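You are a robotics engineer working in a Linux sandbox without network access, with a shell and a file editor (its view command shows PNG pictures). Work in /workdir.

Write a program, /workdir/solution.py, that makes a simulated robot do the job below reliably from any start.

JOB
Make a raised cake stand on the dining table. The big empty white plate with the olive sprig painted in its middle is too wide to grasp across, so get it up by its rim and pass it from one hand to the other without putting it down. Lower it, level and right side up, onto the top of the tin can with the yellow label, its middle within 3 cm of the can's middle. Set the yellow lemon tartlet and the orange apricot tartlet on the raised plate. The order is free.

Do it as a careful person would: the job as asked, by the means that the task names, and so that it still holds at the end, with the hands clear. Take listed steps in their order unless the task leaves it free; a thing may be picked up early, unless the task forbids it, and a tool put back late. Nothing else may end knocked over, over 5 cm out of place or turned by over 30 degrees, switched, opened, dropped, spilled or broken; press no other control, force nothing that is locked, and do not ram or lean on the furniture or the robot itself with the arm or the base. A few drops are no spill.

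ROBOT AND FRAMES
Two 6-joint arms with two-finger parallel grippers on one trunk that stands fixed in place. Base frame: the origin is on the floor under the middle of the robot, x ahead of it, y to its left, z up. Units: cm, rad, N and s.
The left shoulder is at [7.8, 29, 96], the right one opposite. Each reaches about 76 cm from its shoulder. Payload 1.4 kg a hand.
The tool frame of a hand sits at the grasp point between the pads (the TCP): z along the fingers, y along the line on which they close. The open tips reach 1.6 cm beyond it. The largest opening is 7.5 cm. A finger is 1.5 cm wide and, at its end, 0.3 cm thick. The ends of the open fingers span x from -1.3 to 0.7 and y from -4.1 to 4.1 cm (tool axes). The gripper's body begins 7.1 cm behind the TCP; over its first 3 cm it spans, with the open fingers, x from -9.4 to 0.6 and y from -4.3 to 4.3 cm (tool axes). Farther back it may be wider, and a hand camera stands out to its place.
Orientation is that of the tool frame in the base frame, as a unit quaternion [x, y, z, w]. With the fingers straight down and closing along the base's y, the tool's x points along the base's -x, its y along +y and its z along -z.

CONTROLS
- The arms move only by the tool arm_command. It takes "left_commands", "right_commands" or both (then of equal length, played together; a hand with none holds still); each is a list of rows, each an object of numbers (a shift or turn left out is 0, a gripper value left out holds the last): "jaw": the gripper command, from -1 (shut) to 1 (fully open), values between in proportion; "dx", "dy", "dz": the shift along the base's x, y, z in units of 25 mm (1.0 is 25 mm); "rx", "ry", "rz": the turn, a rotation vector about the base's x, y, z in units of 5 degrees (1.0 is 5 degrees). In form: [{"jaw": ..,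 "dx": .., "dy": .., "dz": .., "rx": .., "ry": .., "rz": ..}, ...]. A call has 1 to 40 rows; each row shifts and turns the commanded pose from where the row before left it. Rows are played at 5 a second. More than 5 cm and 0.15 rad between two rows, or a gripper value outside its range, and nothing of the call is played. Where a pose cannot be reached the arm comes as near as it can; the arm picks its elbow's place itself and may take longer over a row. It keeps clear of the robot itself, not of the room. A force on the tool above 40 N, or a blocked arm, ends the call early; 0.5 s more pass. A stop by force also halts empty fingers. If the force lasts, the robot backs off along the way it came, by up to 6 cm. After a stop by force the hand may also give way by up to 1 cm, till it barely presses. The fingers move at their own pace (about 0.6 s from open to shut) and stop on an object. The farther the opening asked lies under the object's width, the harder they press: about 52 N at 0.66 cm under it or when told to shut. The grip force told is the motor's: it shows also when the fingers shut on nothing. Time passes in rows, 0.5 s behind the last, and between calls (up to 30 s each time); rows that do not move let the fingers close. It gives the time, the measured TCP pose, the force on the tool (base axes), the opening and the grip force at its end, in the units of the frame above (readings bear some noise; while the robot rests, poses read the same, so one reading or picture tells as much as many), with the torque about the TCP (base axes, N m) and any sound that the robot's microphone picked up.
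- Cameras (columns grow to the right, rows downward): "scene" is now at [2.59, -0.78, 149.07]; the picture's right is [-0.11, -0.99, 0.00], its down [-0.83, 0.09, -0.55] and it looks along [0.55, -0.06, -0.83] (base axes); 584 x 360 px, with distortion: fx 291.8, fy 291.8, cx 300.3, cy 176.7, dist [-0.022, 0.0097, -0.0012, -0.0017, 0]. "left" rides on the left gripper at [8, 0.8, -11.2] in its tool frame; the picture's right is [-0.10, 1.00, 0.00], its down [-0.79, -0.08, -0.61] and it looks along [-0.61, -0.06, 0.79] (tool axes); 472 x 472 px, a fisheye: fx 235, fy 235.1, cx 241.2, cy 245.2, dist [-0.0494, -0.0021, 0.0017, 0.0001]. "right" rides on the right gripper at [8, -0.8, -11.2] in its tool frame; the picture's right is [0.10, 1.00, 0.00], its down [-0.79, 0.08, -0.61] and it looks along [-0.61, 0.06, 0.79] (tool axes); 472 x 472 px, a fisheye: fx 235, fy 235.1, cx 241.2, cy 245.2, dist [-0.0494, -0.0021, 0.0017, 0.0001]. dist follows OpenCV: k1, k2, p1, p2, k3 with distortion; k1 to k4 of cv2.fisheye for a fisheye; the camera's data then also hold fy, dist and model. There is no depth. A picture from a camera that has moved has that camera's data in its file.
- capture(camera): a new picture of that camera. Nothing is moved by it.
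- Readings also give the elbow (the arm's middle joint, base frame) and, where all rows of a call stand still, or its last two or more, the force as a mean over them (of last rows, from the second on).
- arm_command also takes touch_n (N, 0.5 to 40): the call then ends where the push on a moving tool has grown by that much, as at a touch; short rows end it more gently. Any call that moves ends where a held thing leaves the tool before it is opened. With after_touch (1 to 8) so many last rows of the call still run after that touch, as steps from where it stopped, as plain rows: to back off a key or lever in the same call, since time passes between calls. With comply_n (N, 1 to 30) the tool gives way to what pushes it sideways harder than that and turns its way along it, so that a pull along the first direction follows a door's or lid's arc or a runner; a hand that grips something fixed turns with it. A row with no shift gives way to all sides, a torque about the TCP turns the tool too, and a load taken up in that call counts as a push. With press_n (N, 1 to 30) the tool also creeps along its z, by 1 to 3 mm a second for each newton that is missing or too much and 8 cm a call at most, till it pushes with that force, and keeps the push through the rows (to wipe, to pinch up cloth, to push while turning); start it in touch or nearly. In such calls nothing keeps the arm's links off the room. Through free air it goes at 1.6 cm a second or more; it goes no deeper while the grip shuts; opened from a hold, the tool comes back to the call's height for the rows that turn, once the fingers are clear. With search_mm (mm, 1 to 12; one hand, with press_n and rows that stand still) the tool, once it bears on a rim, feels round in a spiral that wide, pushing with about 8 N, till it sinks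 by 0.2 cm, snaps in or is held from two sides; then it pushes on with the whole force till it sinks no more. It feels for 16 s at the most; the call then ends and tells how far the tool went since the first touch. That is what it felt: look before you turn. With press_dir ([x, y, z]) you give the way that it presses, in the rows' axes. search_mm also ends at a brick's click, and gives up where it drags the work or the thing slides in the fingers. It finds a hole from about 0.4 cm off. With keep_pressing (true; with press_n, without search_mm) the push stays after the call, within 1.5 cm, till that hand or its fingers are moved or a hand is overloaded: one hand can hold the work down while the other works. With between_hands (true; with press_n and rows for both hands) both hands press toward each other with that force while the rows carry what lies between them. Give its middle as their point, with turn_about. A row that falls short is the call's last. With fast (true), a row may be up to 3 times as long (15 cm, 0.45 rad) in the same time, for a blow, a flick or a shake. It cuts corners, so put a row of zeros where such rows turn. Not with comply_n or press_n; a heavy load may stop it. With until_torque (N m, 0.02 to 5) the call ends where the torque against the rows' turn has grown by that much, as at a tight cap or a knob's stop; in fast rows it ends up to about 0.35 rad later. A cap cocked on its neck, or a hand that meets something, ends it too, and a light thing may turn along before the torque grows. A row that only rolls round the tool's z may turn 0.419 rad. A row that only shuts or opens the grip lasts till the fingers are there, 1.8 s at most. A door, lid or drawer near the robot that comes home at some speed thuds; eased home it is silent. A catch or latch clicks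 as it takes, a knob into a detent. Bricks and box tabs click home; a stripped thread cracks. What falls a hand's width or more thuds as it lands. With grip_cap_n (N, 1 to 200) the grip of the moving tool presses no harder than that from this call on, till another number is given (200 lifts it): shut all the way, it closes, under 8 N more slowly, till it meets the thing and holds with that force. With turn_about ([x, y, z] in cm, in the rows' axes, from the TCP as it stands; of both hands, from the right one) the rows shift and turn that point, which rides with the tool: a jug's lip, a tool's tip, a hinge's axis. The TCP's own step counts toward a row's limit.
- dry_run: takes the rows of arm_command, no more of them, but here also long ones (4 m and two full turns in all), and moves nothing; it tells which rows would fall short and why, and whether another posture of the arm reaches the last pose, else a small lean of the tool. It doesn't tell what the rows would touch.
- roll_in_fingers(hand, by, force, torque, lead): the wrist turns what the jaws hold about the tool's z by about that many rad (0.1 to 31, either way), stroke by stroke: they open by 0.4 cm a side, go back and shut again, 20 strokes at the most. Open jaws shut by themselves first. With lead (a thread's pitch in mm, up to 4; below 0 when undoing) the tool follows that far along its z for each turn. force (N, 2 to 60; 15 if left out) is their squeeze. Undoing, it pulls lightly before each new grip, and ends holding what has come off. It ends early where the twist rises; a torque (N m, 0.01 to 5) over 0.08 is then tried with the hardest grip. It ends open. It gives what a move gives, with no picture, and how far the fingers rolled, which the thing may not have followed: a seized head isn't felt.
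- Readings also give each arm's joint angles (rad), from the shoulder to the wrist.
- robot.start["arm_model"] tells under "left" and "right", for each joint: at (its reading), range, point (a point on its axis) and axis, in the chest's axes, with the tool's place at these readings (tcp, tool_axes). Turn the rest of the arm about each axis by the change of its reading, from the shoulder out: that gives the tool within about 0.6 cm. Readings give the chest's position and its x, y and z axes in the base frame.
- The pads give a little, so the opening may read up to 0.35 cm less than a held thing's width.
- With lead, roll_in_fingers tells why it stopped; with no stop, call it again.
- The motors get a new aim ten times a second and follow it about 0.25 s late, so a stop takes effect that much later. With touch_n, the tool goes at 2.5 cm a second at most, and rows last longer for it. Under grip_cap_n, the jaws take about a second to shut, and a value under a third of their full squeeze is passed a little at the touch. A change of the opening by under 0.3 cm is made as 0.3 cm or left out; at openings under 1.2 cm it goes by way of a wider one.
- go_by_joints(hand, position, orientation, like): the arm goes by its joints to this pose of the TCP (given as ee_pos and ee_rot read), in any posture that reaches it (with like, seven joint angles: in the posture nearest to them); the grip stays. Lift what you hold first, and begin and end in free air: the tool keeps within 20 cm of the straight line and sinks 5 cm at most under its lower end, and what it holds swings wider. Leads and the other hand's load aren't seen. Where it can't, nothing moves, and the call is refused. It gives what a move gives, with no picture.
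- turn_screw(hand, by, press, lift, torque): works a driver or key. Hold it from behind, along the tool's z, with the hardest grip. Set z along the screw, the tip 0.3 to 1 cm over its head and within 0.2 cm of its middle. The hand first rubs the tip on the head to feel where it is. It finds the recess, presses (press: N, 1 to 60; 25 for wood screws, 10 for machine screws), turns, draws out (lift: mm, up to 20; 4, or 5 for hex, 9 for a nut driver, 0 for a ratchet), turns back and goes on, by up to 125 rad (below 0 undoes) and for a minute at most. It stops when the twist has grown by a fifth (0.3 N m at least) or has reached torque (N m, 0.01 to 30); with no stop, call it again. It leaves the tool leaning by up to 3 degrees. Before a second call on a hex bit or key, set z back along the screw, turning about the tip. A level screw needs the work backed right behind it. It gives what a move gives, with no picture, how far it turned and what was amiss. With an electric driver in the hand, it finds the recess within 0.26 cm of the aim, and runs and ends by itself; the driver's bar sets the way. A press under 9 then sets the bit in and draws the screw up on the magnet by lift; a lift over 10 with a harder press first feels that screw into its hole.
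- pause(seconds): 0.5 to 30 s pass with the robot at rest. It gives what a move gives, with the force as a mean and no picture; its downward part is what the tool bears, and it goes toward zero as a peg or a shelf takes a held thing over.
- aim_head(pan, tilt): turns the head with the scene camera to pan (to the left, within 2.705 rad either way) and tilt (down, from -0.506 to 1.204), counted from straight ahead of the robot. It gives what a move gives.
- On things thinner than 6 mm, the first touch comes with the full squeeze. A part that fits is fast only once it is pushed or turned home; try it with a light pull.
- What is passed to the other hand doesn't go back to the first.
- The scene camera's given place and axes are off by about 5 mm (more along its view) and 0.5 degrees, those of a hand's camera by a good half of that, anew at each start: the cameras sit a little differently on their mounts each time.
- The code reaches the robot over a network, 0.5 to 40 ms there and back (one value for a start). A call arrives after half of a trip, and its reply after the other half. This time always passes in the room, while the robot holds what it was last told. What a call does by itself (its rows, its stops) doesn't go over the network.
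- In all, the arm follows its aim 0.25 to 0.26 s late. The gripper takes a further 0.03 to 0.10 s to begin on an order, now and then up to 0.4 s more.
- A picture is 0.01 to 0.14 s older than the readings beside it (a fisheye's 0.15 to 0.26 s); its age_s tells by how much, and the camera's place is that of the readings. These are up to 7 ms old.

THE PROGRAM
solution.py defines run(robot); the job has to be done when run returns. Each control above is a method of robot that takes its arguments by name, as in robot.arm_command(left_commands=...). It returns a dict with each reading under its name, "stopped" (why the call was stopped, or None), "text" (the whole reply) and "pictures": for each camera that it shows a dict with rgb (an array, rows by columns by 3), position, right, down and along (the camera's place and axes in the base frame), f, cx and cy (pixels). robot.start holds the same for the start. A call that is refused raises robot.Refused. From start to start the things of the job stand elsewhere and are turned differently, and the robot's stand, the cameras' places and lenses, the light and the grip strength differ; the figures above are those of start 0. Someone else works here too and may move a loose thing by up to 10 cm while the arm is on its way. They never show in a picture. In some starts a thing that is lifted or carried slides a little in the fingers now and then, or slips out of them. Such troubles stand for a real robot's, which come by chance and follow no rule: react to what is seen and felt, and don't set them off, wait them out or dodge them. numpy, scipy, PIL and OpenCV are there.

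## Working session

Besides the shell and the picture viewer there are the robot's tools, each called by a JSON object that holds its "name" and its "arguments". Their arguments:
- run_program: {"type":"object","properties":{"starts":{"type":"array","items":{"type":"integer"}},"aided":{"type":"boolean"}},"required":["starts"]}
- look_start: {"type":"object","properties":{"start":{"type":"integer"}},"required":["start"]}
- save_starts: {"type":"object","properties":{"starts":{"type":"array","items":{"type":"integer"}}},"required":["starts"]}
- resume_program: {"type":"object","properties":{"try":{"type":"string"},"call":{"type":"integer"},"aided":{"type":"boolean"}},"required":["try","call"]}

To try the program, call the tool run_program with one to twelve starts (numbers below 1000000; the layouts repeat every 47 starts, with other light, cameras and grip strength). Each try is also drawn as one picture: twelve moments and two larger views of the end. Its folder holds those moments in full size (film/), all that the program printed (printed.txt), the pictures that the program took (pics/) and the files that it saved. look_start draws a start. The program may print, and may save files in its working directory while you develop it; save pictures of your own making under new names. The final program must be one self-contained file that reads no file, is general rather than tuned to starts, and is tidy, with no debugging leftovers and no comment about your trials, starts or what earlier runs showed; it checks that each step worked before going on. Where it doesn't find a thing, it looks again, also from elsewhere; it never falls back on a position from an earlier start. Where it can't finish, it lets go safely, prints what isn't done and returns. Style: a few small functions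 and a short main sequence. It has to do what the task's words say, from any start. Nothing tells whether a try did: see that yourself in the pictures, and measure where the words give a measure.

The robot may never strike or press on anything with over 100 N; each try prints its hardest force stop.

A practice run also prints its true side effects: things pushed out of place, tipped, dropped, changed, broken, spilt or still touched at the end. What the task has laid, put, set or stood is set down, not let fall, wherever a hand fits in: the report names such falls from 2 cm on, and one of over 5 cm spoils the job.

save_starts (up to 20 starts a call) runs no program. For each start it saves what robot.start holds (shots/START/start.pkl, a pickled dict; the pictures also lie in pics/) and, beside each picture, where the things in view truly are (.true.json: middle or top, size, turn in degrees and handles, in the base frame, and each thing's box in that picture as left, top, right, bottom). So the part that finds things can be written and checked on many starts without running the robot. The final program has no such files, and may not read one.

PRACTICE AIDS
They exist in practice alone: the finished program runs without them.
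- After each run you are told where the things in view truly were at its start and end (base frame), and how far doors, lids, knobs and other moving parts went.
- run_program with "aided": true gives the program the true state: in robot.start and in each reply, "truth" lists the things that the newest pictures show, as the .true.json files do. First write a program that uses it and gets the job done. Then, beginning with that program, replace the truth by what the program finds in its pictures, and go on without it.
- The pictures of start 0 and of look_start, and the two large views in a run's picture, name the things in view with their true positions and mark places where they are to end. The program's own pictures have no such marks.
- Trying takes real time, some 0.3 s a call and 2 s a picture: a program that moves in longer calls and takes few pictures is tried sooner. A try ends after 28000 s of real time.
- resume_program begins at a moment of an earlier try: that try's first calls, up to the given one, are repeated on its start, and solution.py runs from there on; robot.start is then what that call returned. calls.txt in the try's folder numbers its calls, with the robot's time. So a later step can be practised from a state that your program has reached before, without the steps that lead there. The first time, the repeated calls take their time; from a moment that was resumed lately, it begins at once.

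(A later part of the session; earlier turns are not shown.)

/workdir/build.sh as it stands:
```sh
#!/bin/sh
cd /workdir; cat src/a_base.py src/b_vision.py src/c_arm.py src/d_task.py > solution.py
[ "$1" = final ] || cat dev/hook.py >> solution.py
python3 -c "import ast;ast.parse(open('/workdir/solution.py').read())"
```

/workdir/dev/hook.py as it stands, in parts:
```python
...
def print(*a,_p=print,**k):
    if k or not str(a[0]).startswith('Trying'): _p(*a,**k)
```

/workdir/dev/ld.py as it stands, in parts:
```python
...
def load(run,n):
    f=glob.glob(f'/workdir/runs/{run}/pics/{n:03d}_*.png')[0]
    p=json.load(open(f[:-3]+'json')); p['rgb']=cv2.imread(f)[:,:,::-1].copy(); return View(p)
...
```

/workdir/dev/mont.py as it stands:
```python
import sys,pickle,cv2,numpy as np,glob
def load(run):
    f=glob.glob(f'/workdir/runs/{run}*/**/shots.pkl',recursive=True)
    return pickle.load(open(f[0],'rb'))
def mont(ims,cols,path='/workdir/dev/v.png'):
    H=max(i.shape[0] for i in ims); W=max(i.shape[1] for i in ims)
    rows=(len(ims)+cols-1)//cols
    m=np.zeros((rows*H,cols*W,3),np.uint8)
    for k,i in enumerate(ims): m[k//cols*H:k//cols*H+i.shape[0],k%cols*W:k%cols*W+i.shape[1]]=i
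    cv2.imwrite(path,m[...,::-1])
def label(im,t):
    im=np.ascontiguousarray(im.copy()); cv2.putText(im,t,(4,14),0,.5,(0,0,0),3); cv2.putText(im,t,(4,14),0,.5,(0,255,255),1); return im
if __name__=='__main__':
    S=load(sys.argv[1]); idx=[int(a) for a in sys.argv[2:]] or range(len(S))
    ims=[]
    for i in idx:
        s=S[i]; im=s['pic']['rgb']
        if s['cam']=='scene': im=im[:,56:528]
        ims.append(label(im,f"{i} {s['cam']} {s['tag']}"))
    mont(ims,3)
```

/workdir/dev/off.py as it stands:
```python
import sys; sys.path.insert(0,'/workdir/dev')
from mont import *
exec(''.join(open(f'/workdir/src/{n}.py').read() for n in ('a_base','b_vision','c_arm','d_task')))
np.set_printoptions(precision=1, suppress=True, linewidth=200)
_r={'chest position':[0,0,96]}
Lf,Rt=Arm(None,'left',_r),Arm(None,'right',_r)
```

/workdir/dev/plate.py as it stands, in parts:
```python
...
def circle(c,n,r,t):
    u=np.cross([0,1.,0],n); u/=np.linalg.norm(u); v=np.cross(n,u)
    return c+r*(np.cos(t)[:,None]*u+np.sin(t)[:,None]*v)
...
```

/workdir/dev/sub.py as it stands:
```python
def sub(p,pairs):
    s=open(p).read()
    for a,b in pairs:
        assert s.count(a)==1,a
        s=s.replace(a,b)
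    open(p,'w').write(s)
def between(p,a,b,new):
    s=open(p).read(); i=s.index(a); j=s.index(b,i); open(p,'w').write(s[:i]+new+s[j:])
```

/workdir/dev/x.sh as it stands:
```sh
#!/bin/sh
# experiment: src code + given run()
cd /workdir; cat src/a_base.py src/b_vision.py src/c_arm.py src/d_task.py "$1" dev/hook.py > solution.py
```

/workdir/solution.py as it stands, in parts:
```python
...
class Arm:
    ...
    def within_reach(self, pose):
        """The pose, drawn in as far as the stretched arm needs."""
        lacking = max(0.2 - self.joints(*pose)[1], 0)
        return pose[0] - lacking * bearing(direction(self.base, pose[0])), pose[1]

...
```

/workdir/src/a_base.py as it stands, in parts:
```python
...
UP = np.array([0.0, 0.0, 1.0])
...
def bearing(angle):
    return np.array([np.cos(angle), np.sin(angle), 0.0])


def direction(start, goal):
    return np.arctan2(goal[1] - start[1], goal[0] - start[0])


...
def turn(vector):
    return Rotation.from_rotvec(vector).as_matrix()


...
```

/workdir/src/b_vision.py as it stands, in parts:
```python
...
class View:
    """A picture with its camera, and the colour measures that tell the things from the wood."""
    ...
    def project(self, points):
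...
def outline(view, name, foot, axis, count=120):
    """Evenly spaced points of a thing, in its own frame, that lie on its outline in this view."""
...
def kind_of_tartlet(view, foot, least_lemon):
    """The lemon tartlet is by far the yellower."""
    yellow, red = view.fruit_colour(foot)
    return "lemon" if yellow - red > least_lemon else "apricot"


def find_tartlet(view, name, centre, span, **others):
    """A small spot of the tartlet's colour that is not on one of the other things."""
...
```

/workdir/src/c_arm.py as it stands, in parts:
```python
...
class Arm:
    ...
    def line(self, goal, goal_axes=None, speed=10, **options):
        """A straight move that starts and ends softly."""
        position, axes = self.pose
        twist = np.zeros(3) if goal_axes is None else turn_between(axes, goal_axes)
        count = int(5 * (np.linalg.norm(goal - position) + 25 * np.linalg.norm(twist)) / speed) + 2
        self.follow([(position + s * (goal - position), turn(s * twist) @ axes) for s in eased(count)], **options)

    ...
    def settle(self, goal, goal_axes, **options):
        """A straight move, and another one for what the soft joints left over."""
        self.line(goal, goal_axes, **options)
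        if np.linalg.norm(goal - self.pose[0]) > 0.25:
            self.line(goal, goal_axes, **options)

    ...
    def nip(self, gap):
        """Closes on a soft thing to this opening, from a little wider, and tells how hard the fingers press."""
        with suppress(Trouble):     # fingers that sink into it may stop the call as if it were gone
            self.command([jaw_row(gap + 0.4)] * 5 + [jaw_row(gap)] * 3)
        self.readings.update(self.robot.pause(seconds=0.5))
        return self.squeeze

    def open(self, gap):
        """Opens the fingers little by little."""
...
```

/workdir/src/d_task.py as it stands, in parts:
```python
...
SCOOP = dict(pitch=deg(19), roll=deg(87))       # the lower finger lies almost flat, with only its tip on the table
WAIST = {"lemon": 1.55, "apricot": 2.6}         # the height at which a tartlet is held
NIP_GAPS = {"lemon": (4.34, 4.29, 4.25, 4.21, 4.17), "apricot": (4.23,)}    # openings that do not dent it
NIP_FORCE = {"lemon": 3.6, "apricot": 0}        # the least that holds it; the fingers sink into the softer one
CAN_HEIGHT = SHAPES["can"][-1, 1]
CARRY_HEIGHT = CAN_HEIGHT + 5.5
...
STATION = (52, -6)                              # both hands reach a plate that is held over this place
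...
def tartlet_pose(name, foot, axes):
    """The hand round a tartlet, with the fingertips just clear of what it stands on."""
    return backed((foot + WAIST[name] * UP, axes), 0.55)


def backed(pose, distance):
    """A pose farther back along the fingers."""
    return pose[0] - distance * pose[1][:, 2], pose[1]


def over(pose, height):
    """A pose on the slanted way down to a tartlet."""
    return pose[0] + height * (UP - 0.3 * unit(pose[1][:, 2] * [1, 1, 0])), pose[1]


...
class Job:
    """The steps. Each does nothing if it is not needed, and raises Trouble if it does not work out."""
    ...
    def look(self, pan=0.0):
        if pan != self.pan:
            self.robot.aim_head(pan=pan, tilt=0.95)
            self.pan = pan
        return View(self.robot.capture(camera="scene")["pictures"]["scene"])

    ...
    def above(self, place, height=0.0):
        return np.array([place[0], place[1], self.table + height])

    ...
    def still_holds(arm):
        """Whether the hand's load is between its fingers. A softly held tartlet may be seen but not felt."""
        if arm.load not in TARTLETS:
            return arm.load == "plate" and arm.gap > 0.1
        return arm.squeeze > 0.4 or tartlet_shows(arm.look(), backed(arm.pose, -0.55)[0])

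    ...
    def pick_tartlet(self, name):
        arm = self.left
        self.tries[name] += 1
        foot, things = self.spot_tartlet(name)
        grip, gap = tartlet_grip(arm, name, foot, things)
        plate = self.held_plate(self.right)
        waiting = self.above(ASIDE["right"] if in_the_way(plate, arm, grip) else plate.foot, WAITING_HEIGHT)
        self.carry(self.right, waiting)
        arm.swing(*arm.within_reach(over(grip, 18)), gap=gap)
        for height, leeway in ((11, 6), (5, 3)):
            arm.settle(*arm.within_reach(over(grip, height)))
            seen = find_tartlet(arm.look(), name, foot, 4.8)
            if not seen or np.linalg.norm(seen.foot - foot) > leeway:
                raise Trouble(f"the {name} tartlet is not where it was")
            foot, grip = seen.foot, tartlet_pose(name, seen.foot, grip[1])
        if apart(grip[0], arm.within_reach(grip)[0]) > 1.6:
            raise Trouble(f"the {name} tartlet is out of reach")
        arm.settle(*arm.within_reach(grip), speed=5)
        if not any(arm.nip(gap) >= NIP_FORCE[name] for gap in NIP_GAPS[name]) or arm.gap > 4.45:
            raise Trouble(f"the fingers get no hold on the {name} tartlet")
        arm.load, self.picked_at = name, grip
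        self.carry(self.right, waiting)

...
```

```bash
cd /workdir; for r in runs/05[679]_*; do echo "$r: $(grep -E ' l \[' $r/log.txt | grep -oE 'g4\.[0-9]+ [0-9]+N( stopped)?|g5\.[6-9][0-9]* 0N' | sed -E 's/g5.*/|/; s/ stopped/S/; s/g4//; s/ /\//; s/N//' | uniq | tr '\n' ' ')"; done | cut -c6-
```

```text
056_start2001: .32/2 .27/3 .25/4 .22/5 | 
056_start2002: .23/8S .23/7 .23/8 .23/7 .23/8 .23/7 | .08/4 .06/2 .06/3 .06/2 .06/3 .06/2 .05/2 | 
056_start2003: .37/5 .37/4 | .02/3 .02/2 | 
056_start2004: .37/4 .34/4 .3/8 .3/7 .3/8 .3/7 | .13/1S .13/1 .13/2 | .97/0 
056_start2005: .35/2 .32/4 .24/0S .16/2 .16/1 .16/2 .16/1 .16/2 | .02/2S .02/2 | 
056_start2006: .39/4 .28/9 .28/10 .28/9 | .03/2S .03/2 .03/1 .03/2 | 
056_start2007: .35/2 .32/4 .29/5 .26/5S .26/5 | .05/2S .05/2 | 
056_start2008: .32/2 .22/0 .12/0 | .39/4 .39/5 | .12/1S .09/2 .09/1 .12/1 .12/2 | 
056_start2009: .29/7S .29/8 .29/7 | .13/1S .13/1 .13/2 .13/1 .13/2 .13/1 | .99/0 
056_start2010: .37/4 .28/7 .28/6 .28/7 .28/6 .28/7 | .12/1S .12/2 .12/1 .12/2 .12/1 | 
056_start2011: .21/8S .21/8 .21/7 .21/8 .21/7 .21/8 | .03/2S .03/2 .03/1 .03/2 | 
056_start2012: .25/8S .25/8 | .22/1S .03/2 .07/2 .03/2 .07/2 | 
057_start2013: .35/4S .33/4 .33/3 .33/4 .33/5 .33/4 | .06/1 .06/0 .06/1 | .96/0 
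057_start2014: .35/2 .32/4 .32/3 .32/4 .32/3 .32/4 .32/3 | .96/0 
057_start2015: .37/4 .37/5 .37/4 .37/5 .37/4 | .97/0 
057_start2016: .34/3S .31/4 .31/5 .31/4 | .22/2S .09/0 .09/1 .09/0 .09/1 .09/0 | .96/0 
057_start2017: .37/4S .37/3 .33/3 | .98/0 
057_start2018: .33/3S .32/4S .28/4 .28/5 .28/4 | .03/2S .03/2 .03/3 .03/2 | 
057_start2019: .37/4 .37/3 .37/4 .37/3 | .04/0 .06/1 .06/0 .05/1 .06/0 | 
057_start2020: .39/5 .39/6 .39/5 .39/6 | .03/2 .03/3 .03/2 | .97/0 
057_start2021: .4/5 .4/4 .4/5 .4/4 | 
057_start2022: .36/3S .32/4 .32/3 .32/4 .32/3 .32/4 | .14/0S .1/0 .1/1 .1/0 .1/1 | .97/0 
057_start2023: .36/3 .32/4 .32/3 .32/4 .32/3 .32/4 | .07/0 .07/1 .07/0 | 
057_start2024: .34/3S .32/4 .3/4 .3/5 .3/4 .3/5 .3/4 | .04/2S .04/2 | 
059_start2013: .35/3S .33/4 .33/3 .33/4 | .22/1S .22/1 .22/2 .22/1 | .96/0 
059_start2016: .34/2 .31/4S .28/5 | .22/1S .22/1 .22/0 .22/1 | 
059_start2022: .36/3S .32/4 .32/5 .32/4 | .21/0S .21/1 | 
059_start2025: .37/4 .27/7S .27/7 .27/8 .27/7 .27/8 | .08/2S .05/2 .05/1 .05/2 .05/1 .05/2 .05/1 | .94/0 
059_start2026: .4/6 .37/4 .37/3 .3/0S | .1/1S .1/2 .1/1 .1/2 .1/1 .1/2 | 
059_start2027: .36/3S .3/4 .3/3S .3/4 .3/3 .3/4 .3/3 .3/4 .3/3 | .19/1S .19/2 .19/1 .19/2 .19/0 .19/1 | 
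059_start2028: .35/4 .34/4 .34/5 .34/4 .34/5 .34/4 .34/5 .34/4 | .35/1S .22/2 .22/1 .22/2 .22/1 .22/2 .22/1 | 
059_start2029: .35/2 .3/3S .3/3 .3/4 .3/3 .3/4 .3/3 .3/4 | .22/1S .22/1 | 
059_start2030: .37/3 .35/3 .37/3 | .1/1S .1/1 .12/2 .12/1 .1/2 .1/1 | 
059_start2031: .36/3S .31/3 .29/3S .29/3 .29/4 .29/3 | .22/1S .22/1 .2/1 .22/1 .2/1 .22/0 .2/0 .22/1 | 
059_start2032: .38/4 .38/3 .38/4 | .15/2S .15/2 .15/1 .15/2 .15/1 .15/2 | .96/0 
059_start2033: .4/6 .4/5 .4/6 .4/5 | .22/1S .22/1 | .96/0 
```

```bash
cd /workdir && ls -t dev/x*.py; grep -l grip_cap dev/x*.py; for f in dev/x5.py dev/x6.py dev/x8.py; do echo "--- $f"; cat $f; done; cat runs/05[0-2]_*/printed.txt runs/05[45]_*/printed.txt | cut -c1-200 | head -90
```

```text
dev/x9.py
dev/x8.py
dev/x7.py
dev/x6.py
dev/x5.py
dev/x3.py
dev/x4.py
dev/x2.py
dev/x1.py
dev/x2.py
dev/x3.py
dev/x5.py
dev/x6.py
dev/x8.py
--- dev/x5.py
import time
def pixgap(rgb):
    L=rgb[288:300].astype(float).max(2).mean(0); th=(np.percentile(L[150:330],5)+L[235:250].mean())/2
    l=r=242
    while L[l]>th and l>100: l-=1
    while L[r]>th and r<400: r+=1
    return (r-(th-L[r])/(L[r-1]-L[r]))-(l+(th-L[l])/(L[l+1]-L[l]))
PLAN=[(7.5,4.05,2),(7.5,4.05,2),(7.3,4.05,2),(6.3,4.05,2),(7.5,5.0,2)]
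def run(robot):
    job=Job(robot); arm=job.left; home=job.right.pose; R=robot._r
    px=lambda: pixgap(R.capture(camera='left')['pictures']['left']['rgb'])
    def go(aim,row={},tail=[{}],**k):
        r=R.arm_command(left_commands=[{"jaw": aim/3.75-1,**row}]+tail,**k); job.readings.update(r)
        s=f"{r['left_finger_gap']}/{r['left_grip_force']}"+('S' if r['stopped'] else '')
        if r['stopped']: job.right.settle(*home)
        return s
    cal=[]
    for g in (6.5,4.8): go(g,grip_cap_n=200); cal.append((px(),arm.gap))
    k=np.polyfit(*np.array(cal).T,1)
    for n,(pre,aim,cap) in enumerate(PLAN):
        go(pre,{'dz':-0.12},grip_cap_n=200); a=go(aim,{'dz':0.12},[],grip_cap_n=cap); t=job.readings['clock']; S=[]
        for i in range(32):
            S.append(np.polyval(k,px())); time.sleep(0.03)
        r=R.pause(seconds=0.5)
        print(pre,aim,cap,a,' '.join(f'{s:.2f}' for s in S),f"dt{(r['clock']-t-0.5)/32:.3f}",r['left_finger_gap'],r['left_grip_force'])
--- dev/x6.py
import time
def pixgap(rgb):
    L=rgb[288:300].astype(float).max(2).mean(0); th=(np.percentile(L[150:330],5)+L[235:250].mean())/2
    l=r=242
    while L[l]>th and l>100: l-=1
    while L[r]>th and r<400: r+=1
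    return (r-(th-L[r])/(L[r-1]-L[r]))-(l+(th-L[l])/(L[l+1]-L[l]))
PLAN=[(4.97,4.17,2)]*4+[(4.97,4.17,3)]*3
def run(robot):
    job=Job(robot); arm=job.left; home=job.right.pose; R=robot._r
    px=lambda: pixgap(R.capture(camera='left')['pictures']['left']['rgb'])
    def go(aim,row={},tail=[{}],**k):
        r=R.arm_command(left_commands=[{"jaw": aim/3.75-1,**row}]+tail,**k); job.readings.update(r)
        s=f"{r['left_finger_gap']}/{r['left_grip_force']}"+('S' if r['stopped'] else '')
        if r['stopped']: job.right.settle(*home)
        return s
    cal=[]
    for g in (6.5,4.8): go(g,grip_cap_n=200); cal.append((px(),arm.gap))
    k=np.polyfit(*np.array(cal).T,1)
    for n,(pre,aim,cap) in enumerate(PLAN):
        go(7.5,{'dz':-0.12},grip_cap_n=200); b=go(pre); a=go(aim,{'dz':0.12},[],grip_cap_n=cap); t=job.readings['clock']; S=[]
        for i in range(24):
            S.append(np.polyval(k,px())); time.sleep(0.03)
        r=R.pause(seconds=0.5)
        print(b,cap,a,' '.join(f'{s:.2f}' for s in S),f"dt{(r['clock']-t-0.5)/32:.3f}",r['left_finger_gap'],r['left_grip_force'])
--- dev/x8.py
AIMS=[(4.35,0.35),(4.35,0.7),(4.3,0.35),(4.3,0.7),(4.25,0.35),(4.25,0.7),(4.25,0.35),(4.25,0.7),(4.25,0.45),(4.25,0.45),(4.2,0.35),(4.2,0.7),(4.3,0.35),(4.3,0.7)]
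def run(robot):
    job=Job(robot); arm=job.left; home=job.right.pose; R=robot._r
    def go(aim,n=3,**k):
        r=R.arm_command(left_commands=[jaw_row(aim)]*n,**k); job.readings.update(r)
        s=f"{r['left_finger_gap']}/{r['left_grip_force']}"+('S' if r['stopped'] else '')
        if r['stopped']: job.right.settle(*home)
        return s
    for aim,pre in AIMS:
        go(5.8,grip_cap_n=200); print(aim,pre,go(aim+pre),'|',go(aim),go(aim),go(aim))
[74.3 15.7 78.8] [-12  32   0] 7.49 0.1 [2.2, 0.7, 1.4] None
5.5 5.5/0.2 5.5/0.2 [0.9, 0.7, 1.5]
5.0 4.99/0.0 4.99/0.1 [0.8, -0.6, 0.9]
4.7 4.7/0.0 4.7/0.0 [1.2, 0.4, 1.9]
4.4 4.42/0.2 4.42/0.0 [0.3, 0.5, 0.7]
7.5 4.05 2 5.71/0.0 6.02 6.02 5.76 5.71 5.71 5.41 5.41 5.41 5.14 5.11 5.11 4.85 4.80 4.80 4.56 4.51 4.51 4.50 4.42 4.33 4.28 4.26 4.26 4.25 4.25 4.23 4.23 4.24 4.17 4.11 4.01 4.10 dt0.081 4.06 1.2
7.5 4.05 2 6.48/0.0 6.77 6.77 6.77 6.47 6.46 6.47 6.19 6.17 6.17 5.88 5.88 5.88 5.58 5.58 5.57 5.29 5.28 5.27 4.97 4.97 4.97 4.68 4.68 4.68 4.38 4.38 4.38 4.20 4.19 4.16 4.10 4.09 dt0.081 4.08 1.4
7.3 4.05 2 4.2/1.3 4.47 4.29 4.24 4.23 4.23 4.20 4.21 4.15 4.07 3.98 3.91 3.88 3.86 3.83 3.83 3.83 3.80 3.80 3.80 4.10 4.11 4.11 4.11 4.11 4.12 4.12 4.11 4.12 4.12 4.06 4.05 4.04 dt0.081 4.06 0.7
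6.3 4.05 2 4.2/2.8 4.45 4.30 4.23 4.21 4.20 4.17 4.16 4.16 4.07 3.97 3.90 3.89 3.83 3.82 3.80 3.79 3.79 3.79 3.79 3.79 4.09 4.09 4.09 4.10 4.09 4.10 4.10 4.11 4.10 4.05 4.05 4.04 dt0.084 4.08 0.6
7.5 5.0 2 5.62/0.0 5.91 5.90 5.90 5.62 5.60 5.60 5.53 5.32 5.32 5.23 4.99 4.98 4.99 4.98 4.99 4.98 4.99 4.98 4.99 4.99 4.98 4.99 4.99 4.99 4.99 4.99 4.99 4.99 4.98 4.99 4.99 4.98 dt0.081 4.99 0.1
4.99/0.0 2 4.15/0.1S 4.16 4.16 4.16 4.16 4.16 4.16 4.16 4.16 4.17 4.17 4.16 4.16 4.16 4.16 4.16 4.17 4.16 4.16 4.16 4.17 4.17 4.16 4.16 4.16 dt0.066 4.18 0.3
4.97/0.0 2 4.08/0.5 4.09 4.07 4.07 4.07 4.07 4.07 4.07 4.07 4.07 4.07 4.07 4.07 4.07 4.07 4.07 4.07 4.08 4.07 4.07 4.07 4.07 4.07 4.07 4.07 dt0.066 4.08 0.3
4.99/0.0 2 4.1/1.5 4.10 4.10 4.10 4.10 4.10 4.09 4.10 4.10 4.10 4.10 4.10 4.09 4.09 4.10 4.10 4.10 4.10 4.10 4.10 4.09 4.10 4.09 4.09 4.09 dt0.066 4.1 0.6
4.99/0.1 2 4.1/0.9S 4.09 4.09 4.10 4.10 4.10 4.09 4.10 4.09 4.09 4.09 4.10 4.09 4.10 4.09 4.10 4.09 4.09 4.09 4.09 4.10 4.09 4.09 4.09 4.10 dt0.066 4.1 0.5
4.99/0.0 3 4.1/0.4S 4.10 4.09 4.10 4.10 4.09 4.09 4.09 4.10 4.09 4.10 4.10 4.10 4.10 4.10 4.10 4.09 4.10 4.10 4.10 4.10 4.10 4.10 4.10 4.10 dt0.066 4.1 0.7
4.99/0.0 3 4.13/0.7S 4.15 4.15 4.15 4.15 4.15 4.15 4.15 4.15 4.15 4.15 4.15 4.15 4.15 4.15 4.16 4.15 4.15 4.15 4.15 4.15 4.15 4.15 4.15 4.15 dt0.062 4.13 0.7
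4.99/0.1 3 4.1/0.8S 4.10 4.10 4.10 4.11 4.11 4.11 4.11 4.11 4.10 4.10 4.11 4.11 4.10 4.10 4.10 4.10 4.10 4.11 4.10 4.10 4.09 4.10 4.10 4.10 dt0.066 4.1 0.8
4.35 0.35 4.69/0.1 | 4.27/7.3 4.27/7.5 4.27/7.9
4.35 0.7 5.08/0.1 | 4.27/7.8S 4.27/7.9 4.27/8.0
4.3 0.35 4.69/0.1 | 4.34/4.1 4.34/4.0 4.34/4.2
4.3 0.7 4.93/0.0 | 4.34/4.8 4.34/4.4 4.34/5.0
4.25 0.35 4.65/0.1 | 4.34/4.8 4.34/5.4 4.34/4.9
4.25 0.7 4.93/0.1 | 4.3/5.4 4.3/6.0 4.3/5.6
4.25 0.35 4.62/0.1 | 4.3/6.0 4.3/5.3 4.3/5.9
4.25 0.7 4.93/0.1 | 4.3/5.8 4.3/5.5 4.3/5.5
4.25 0.45 4.72/0.0 | 4.3/5.8 4.3/5.7 4.3/6.0
4.25 0.45 4.72/0.1 | 4.3/6.1 4.3/5.6 4.3/5.8
4.2 0.35 4.51/0.0 | 4.3/5.8 4.3/5.6 4.3/5.7
4.2 0.7 4.9/0.1 | 4.3/5.9 4.3/5.6 4.3/6.0
4.3 0.35 4.62/0.0 | 4.38/2.8 4.38/3.0 4.38/3.3
4.3 0.7 4.97/0.2 | 4.34/4.2 4.34/4.1 4.34/4.3
4.35 0.35 4.69/0.1 | 4.24/6.2 4.24/6.1 4.24/6.7
4.35 0.7 5.04/0.0 | 4.37/2.1 4.37/1.4 4.37/2.1
4.3 0.35 4.65/0.1 | 4.31/2.7S 4.31/3.6 4.31/3.6
4.3 0.7 5.0/0.0 | 4.22/6.7S 4.22/7.3 4.22/7.3
4.25 0.35 4.62/0.0 | 4.28/4.5 4.28/3.8 4.28/4.4
4.25 0.7 4.98/0.1 | 4.2/7.9S 4.2/7.7 4.2/7.7
4.25 0.35 4.6/0.0 | 4.28/0.1S 4.28/0.0 4.28/0.1
4.25 0.7 4.98/0.1 | 4.28/0.1 4.28/0.1 4.28/0.1
4.25 0.45 4.67/0.0 | 4.28/0.1 4.28/0.0 4.28/0.1
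4.25 0.45 4.67/0.1 | 4.28/0.1 4.28/0.1 4.28/0.0
4.2 0.35 4.58/0.1 | 4.2/0.9 4.2/1.3 4.2/1.0
4.2 0.7 4.9/0.1 | 4.22/0.3 4.22/1.3 4.22/0.6
4.3 0.35 4.62/0.1 | 4.31/0.0 4.31/0.0 4.31/0.1
4.3 0.7 5.02/0.1 | 4.31/0.0 4.31/0.0 4.31/0.1
```

```bash
cd /workdir; mkdir -p dev/v4 && cp src/* dev/v4/; cd dev && cat > t65.py <<'E'
from off import *
ims=[]
for d in sorted(glob.glob('/workdir/runs/059_*')):
    S=pickle.load(open(d+'/shots.pkl','rb'))
    idx=[i for i,s in enumerate(S) if s['cam']=='scene' and s['tag'].split()[1].startswith('place_tartlet')][:1] if 1 else []
    for i in idx:
        s=S[i]; v=View(s['pic']); p=np.array(s['state']['left_ee_pos']); c=v.project(p).astype(int)
        im=cv2.resize(s['pic']['rgb'][c[1]-26:c[1]+26,c[0]-32:c[0]+26],None,fx=6,fy=6,interpolation=cv2.INTER_CUBIC)
        ims.append(label(im,d[-4:]))
mont(ims,4)
E
sed -i "s/s\['tag'\].split()\[1\]/(s['tag'].split()+[''])[1]/" t65.py; python3 t65.py
```

```text
(no output)
```

View /workdir/dev/v.png

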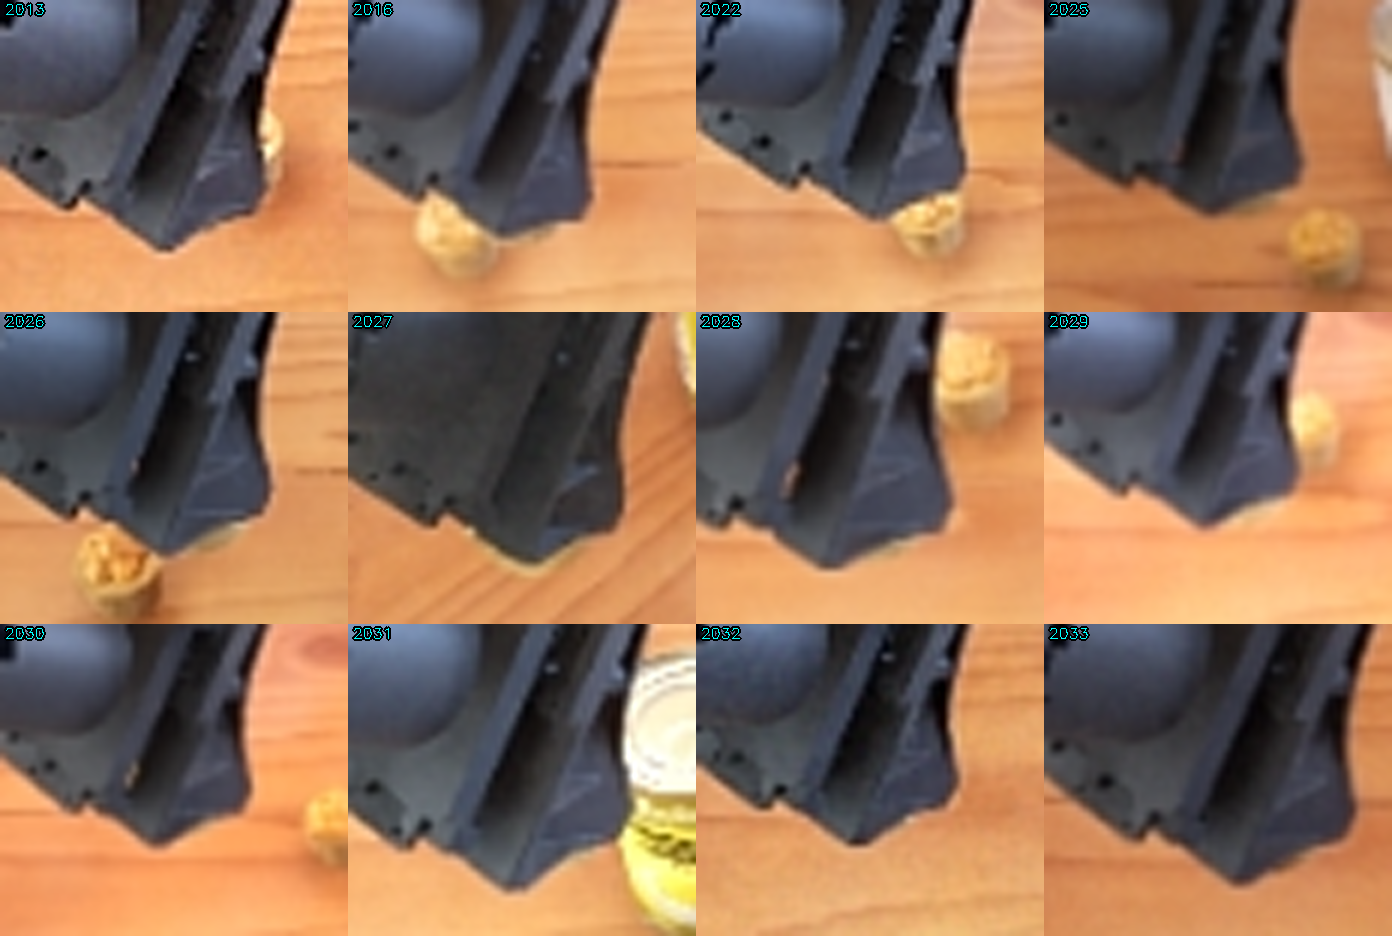

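```bash
cd /workdir/dev && cat > t66.py <<'E'
from off import *
ims=[];R={'lemon':[],'apricot':[]}
for d in sorted(glob.glob('/workdir/runs/05[79]_*')):
    S=pickle.load(open(d+'/shots.pkl','rb'))
    for i,s in enumerate(S):
        if s['cam']=='left' and (s['tag'].split()+[''])[1].startswith('place_tartlet'):
            v=View(s['pic']); p=np.array(s['state']['left_ee_pos']); A=Rotation.from_quat(s['state']['left_ee_rot']).as_matrix()
            name=kind_of_tartlet(v,p+0.55*A[:,2]-1.8*UP,0.4)
            e=find_tartlet(v,name,p+0.55*A[:,2]-WAIST[name]*UP,1.6)
            if not e: print(d,name,'none'); continue
            c=(e.foot+(1.53 if name=='lemon' else 3.05)*UP-p)@A
            R[name].append(c)
            if name=='lemon':
                im=s['pic']['rgb'].copy()
                for q in v.project(outline(v,'lemon with crust',e.foot,UP,40)+e.foot): cv2.circle(im,tuple(map(int,np.round(q))),0,(255,0,0),-1)
                ims.append(label(cv2.resize(im[170:280,180:300],None,fx=1.6,fy=1.6,interpolation=cv2.INTER_CUBIC),f'{d[-4:]} x{c[0]:.1f} z{c[2]:.1f}'))
for k,r in R.items(): print(k,len(r),np.percentile(r,[0,10,50,90,100],axis=0).round(2).T.tolist())
mont(ims,8)
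E
python3 t66.py; sed -n '40,60p' ../runs/059_start2026/calls.txt | cut -c1-140
```

```text
lemon 23 [[-0.63, -0.32, -0.17, 0.21, 0.41], [-0.59, -0.14, -0.02, 0.29, 0.62], [0.25, 0.69, 0.96, 1.21, 1.26]]
apricot 24 [[-2.0, -1.43, -0.97, -0.48, -0.21], [-0.54, -0.29, -0.01, 0.23, 0.66], [0.87, 1.05, 1.66, 2.53, 3.03]]
40 53.6 s capture
41 55.9 s arm_command
42 57.0 s arm_command
43 59.3 s arm_command
44 60.3 s pause
45 60.3 s capture
46 63.7 s arm_command
47 66.8 s arm_command
48 66.8 s capture
49 69.8 s arm_command
50 69.9 s capture
51 72.7 s arm_command
52 72.7 s capture
53 74.1 s arm_command
54 74.1 s capture
55 74.2 s capture
56 76.4 s arm_command
57 77.9 s pause
58 77.9 s capture
59 80.4 s arm_command
60 81.5 s arm_command
```

View /workdir/dev/v.png

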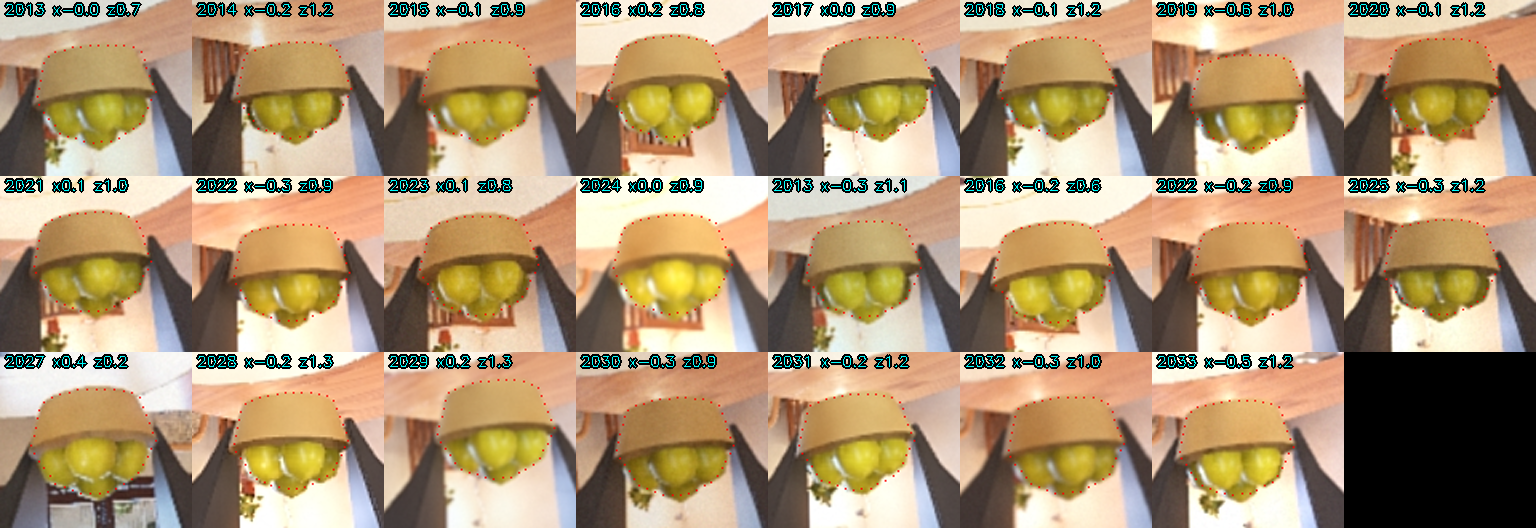

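```bash
cd /workdir && cat > dev/x10.py <<'E'
def run(robot):
    job=Job(robot); arm=job.left; v=arm.look(); p,A=arm.pose
    e=find_tartlet(v,'lemon',p+0.55*A[:,2]-1.55*UP,1.6)
    print((e.foot+1.53*UP-p)@A,e.quality,arm.gap,arm.squeeze)
E
sh dev/x.sh dev/x10.py
```

```text
(no output)
```

{"name": "resume_program", "arguments": {"try": "059_start2026", "call": 44, "aided": true}}

```text
start 2026: the program ran to its end; ended at 60 s after 1 calls; force stops 0; side effects: lemon tartlet is still touched; dinner plate is still touched; picture: runs/060_start2026/film.png
truly, at the start (base frame, cm): dinner plate middle [54.3, -29.2, 77.4], turned 113.0 degrees; can of fruit middle [56.7, 6.5, 82.2], turned -158.0 degrees; lemon tartlet middle [48.4, 24.1, 78.1], turned -100.0 degrees; apricot tartlet middle [56.5, 24.8, 78.8], turned 5.0 degrees
truly, at the end (base frame, cm): dinner plate middle [54.3, -29.1, 98.6], turned 98.0 degrees; can of fruit middle [56.7, 6.5, 82.2], turned -158.0 degrees; lemon tartlet middle [48.5, 24.5, 78.1], turned -101.0 degrees; apricot tartlet middle [56.5, 24.8, 78.8], turned 5.0 degrees; wire napkin holder middle [83.0, 49.5, 81.1], turned 166.0 degrees; white napkin middle [83.0, 49.4, 77.8], its own corners [[92.3, 55.0, 77.7], [91.7, 55.2, 77.8], [91.7, 54.7, 77.9], [91.8, 54.5, 78.0]], 27% lying open
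[-0.2  0.1  1. ] 0.675 4.4 5.6
```

{"name": "resume_program", "arguments": {"try": "059_start2026", "call": 53, "aided": true}}

```text
start 2026: the program crashed; ended at 74 s after 1 calls; force stops 0; side effects: lemon tartlet tipped; lemon tartlet on the floor; dinner plate is still touched; lemon tartlet was dropped, not set down; picture: runs/061_start2026/film.png
truly, at the start (base frame, cm): dinner plate middle [54.3, -29.2, 77.4], turned 113.0 degrees; can of fruit middle [56.7, 6.5, 82.2], turned -158.0 degrees; lemon tartlet middle [48.4, 24.1, 78.1], turned -100.0 degrees; apricot tartlet middle [56.5, 24.8, 78.8], turned 5.0 degrees
truly, at the end (base frame, cm): dinner plate middle [52.5, -7.0, 88.7], turned 117.0 degrees; can of fruit middle [56.7, 6.5, 82.2], turned -158.0 degrees; lemon tartlet middle [67.8, -15.1, 1.8], turned -172.0 degrees; apricot tartlet middle [56.5, 24.8, 78.8], turned 5.0 degrees
Traceback (most recent call last):
  File "solution.py", line 1012, in run
    try: _run(_Spy(robot))
         ~~~~^^^^^^^^^^^^^
  File "solution.py", line 964, in run
    print((e.foot+1.53*UP-p)@A,e.quality,arm.gap,arm.squeeze)
           ^^^^^^
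AttributeError: 'NoneType' object has no attribute 'foot'
```

```bash
cd /workdir && cat > dev/x10.py <<'E'
def run(robot):
    job=Job(robot); arm=job.left; job.table=76.5
    def show(t):
        v=arm.look(); p,A=arm.pose
        e=find_tartlet(v,'lemon',p+0.55*A[:,2]-1.55*UP,1.6)
        print(t,job.readings['clock'],e and np.round((e.foot+1.53*UP-p)@A,2).tolist(),arm.gap,arm.squeeze)
    show('gripped'); g=arm.pose; heading=direction(arm.base,STATION)
    arm.line(*over(g,17),speed=8); show('up')
    axes=turn((heading-direction(np.zeros(3),g[1][:,2]))*UP)@g[1]
    arm.line(job.above(STATION,CARRY_HEIGHT+10)-22*bearing(heading-0.4),axes,speed=14); show('beside')
    for i in range(4): job.readings.update(robot.pause(seconds=2)); show('wait')
    arm.line(np.array([50,2,103.]),axes); show('over')
E
sh dev/x.sh dev/x10.py
```

```text
(no output)
```

{"name": "resume_program", "arguments": {"try": "059_start2026", "call": 44, "aided": true}}

```text
start 2026: the program ran to its end; ended at 81 s after 15 calls; force stops 0; side effects: lemon tartlet is still touched; dinner plate is still touched; picture: runs/062_start2026/film.png
truly, at the start (base frame, cm): dinner plate middle [54.3, -29.2, 77.4], turned 113.0 degrees; can of fruit middle [56.7, 6.5, 82.2], turned -158.0 degrees; lemon tartlet middle [48.4, 24.1, 78.1], turned -100.0 degrees; apricot tartlet middle [56.5, 24.8, 78.8], turned 5.0 degrees
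truly, at the end (base frame, cm): dinner plate middle [54.3, -29.1, 98.6], turned 98.0 degrees; can of fruit middle [56.7, 6.5, 82.2], turned -158.0 degrees; lemon tartlet middle [49.8, 2.2, 102.4], turned -131.0 degrees; apricot tartlet middle [56.5, 24.8, 78.8], turned 5.0 degrees
gripped 60.3 [-0.13, 0.12, 0.96] 4.4 5.6
up 63.8 [-0.13, 0.09, 0.94] 4.4 4.9
beside 67.2 [-0.1, 0.1, 0.99] 4.4 5.7
wait 69.8 [-0.14, 0.11, 1.04] 4.4 4.6
wait 72.5 [-0.17, 0.14, 1.1] 4.4 5.4
wait 75.3 [-0.1, 0.09, 0.99] 4.4 5.7
wait 78.0 [-0.13, 0.11, 1.04] 4.4 5.0
over 80.7 [-0.21, 0.14, 1.21] 4.4 5.0
```

```bash
cd /workdir && cat > dev/x11.py <<'E'
def run(robot):
    job=Job(robot); arm=job.left; home=job.right.pose
    for aim in (4.31,4.27,4.23,4.19,4.15,4.1,4.05,4.0):
        f=arm.nip(aim); print(aim,arm.gap,f)
        job.right.settle(*home)
        if f>12: break
E
sh dev/x.sh dev/x11.py
```

```text
(no output)
```

{"name": "resume_program", "arguments": {"try": "059_start2026", "call": 44, "aided": true}}

```text
start 2026: the program ran to its end; ended at 86 s after 18 calls; force stops 0; side effects: lemon tartlet is still touched; dinner plate is still touched; picture: runs/063_start2026/film.png
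truly, at the start (base frame, cm): dinner plate middle [54.3, -29.2, 77.4], turned 113.0 degrees; can of fruit middle [56.7, 6.5, 82.2], turned -158.0 degrees; lemon tartlet middle [48.4, 24.1, 78.1], turned -100.0 degrees; apricot tartlet middle [56.5, 24.8, 78.8], turned 5.0 degrees
truly, at the end (base frame, cm): dinner plate middle [54.3, -29.1, 98.6], turned 98.0 degrees; can of fruit middle [56.7, 6.5, 82.2], turned -158.0 degrees; lemon tartlet middle [48.5, 24.4, 78.1], turned -100.0 degrees; apricot tartlet middle [56.5, 24.8, 78.8], turned 5.0 degrees; wire napkin holder middle [83.0, 49.5, 81.1], turned 166.0 degrees; white napkin middle [83.0, 49.4, 77.8], its own corners [[92.3, 55.0, 77.7], [91.7, 55.2, 77.8], [91.7, 54.7, 77.9], [91.8, 54.5, 78.0]], 27% lying open
4.31 4.4 5.7
4.27 4.35 9.2
4.23 4.38 6.8
4.19 4.35 9.2
4.15 4.35 10.2
4.1 4.3 14.0
```

```bash
cd /workdir && PYTHONPATH=dev python3 - <<'E'
from sub import *
sub('src/d_task.py',[
('(4.34, 4.29, 4.25, 4.21, 4.17)','(4.32, 4.27, 4.22, 4.17, 4.12)'),
('{"lemon": 3.6,','{"lemon": 4.8,'),
('''NIP_GAPS =''','''NIP_DEPTH = 0.3                                 # and how far beyond the grasp point
NIP_GAPS ='''),
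('axes), 0.55)','axes), NIP_DEPTH)'),
('backed(arm.pose, -0.55)','backed(arm.pose, -NIP_DEPTH)'),
('"apricot": 2.6}  ','"apricot": 2.75} '),
('arm.within_reach(grip)[0]) > 1.6','arm.within_reach(grip)[0]) > 1.8'),
])
E
./build.sh; grep -n "NIP_\|WAIST" solution.py
```

```text
473:WAIST = {"lemon": 1.55, "apricot": 2.75}        # the height at which a tartlet is held
474:NIP_DEPTH = 0.3                                 # and how far beyond the grasp point
475:NIP_GAPS = {"lemon": (4.32, 4.27, 4.22, 4.17, 4.12), "apricot": (4.23,)}    # openings that do not dent it
476:NIP_FORCE = {"lemon": 4.8, "apricot": 0}        # the least that holds it; the fingers sink into the softer one
496:    return backed((foot + WAIST[name] * UP, axes), NIP_DEPTH)
670:        return arm.squeeze > 0.4 or tartlet_shows(arm.look(), backed(arm.pose, -NIP_DEPTH)[0])
861:        if not any(arm.nip(gap) >= NIP_FORCE[name] for gap in NIP_GAPS[name]) or arm.gap > 4.45:
```

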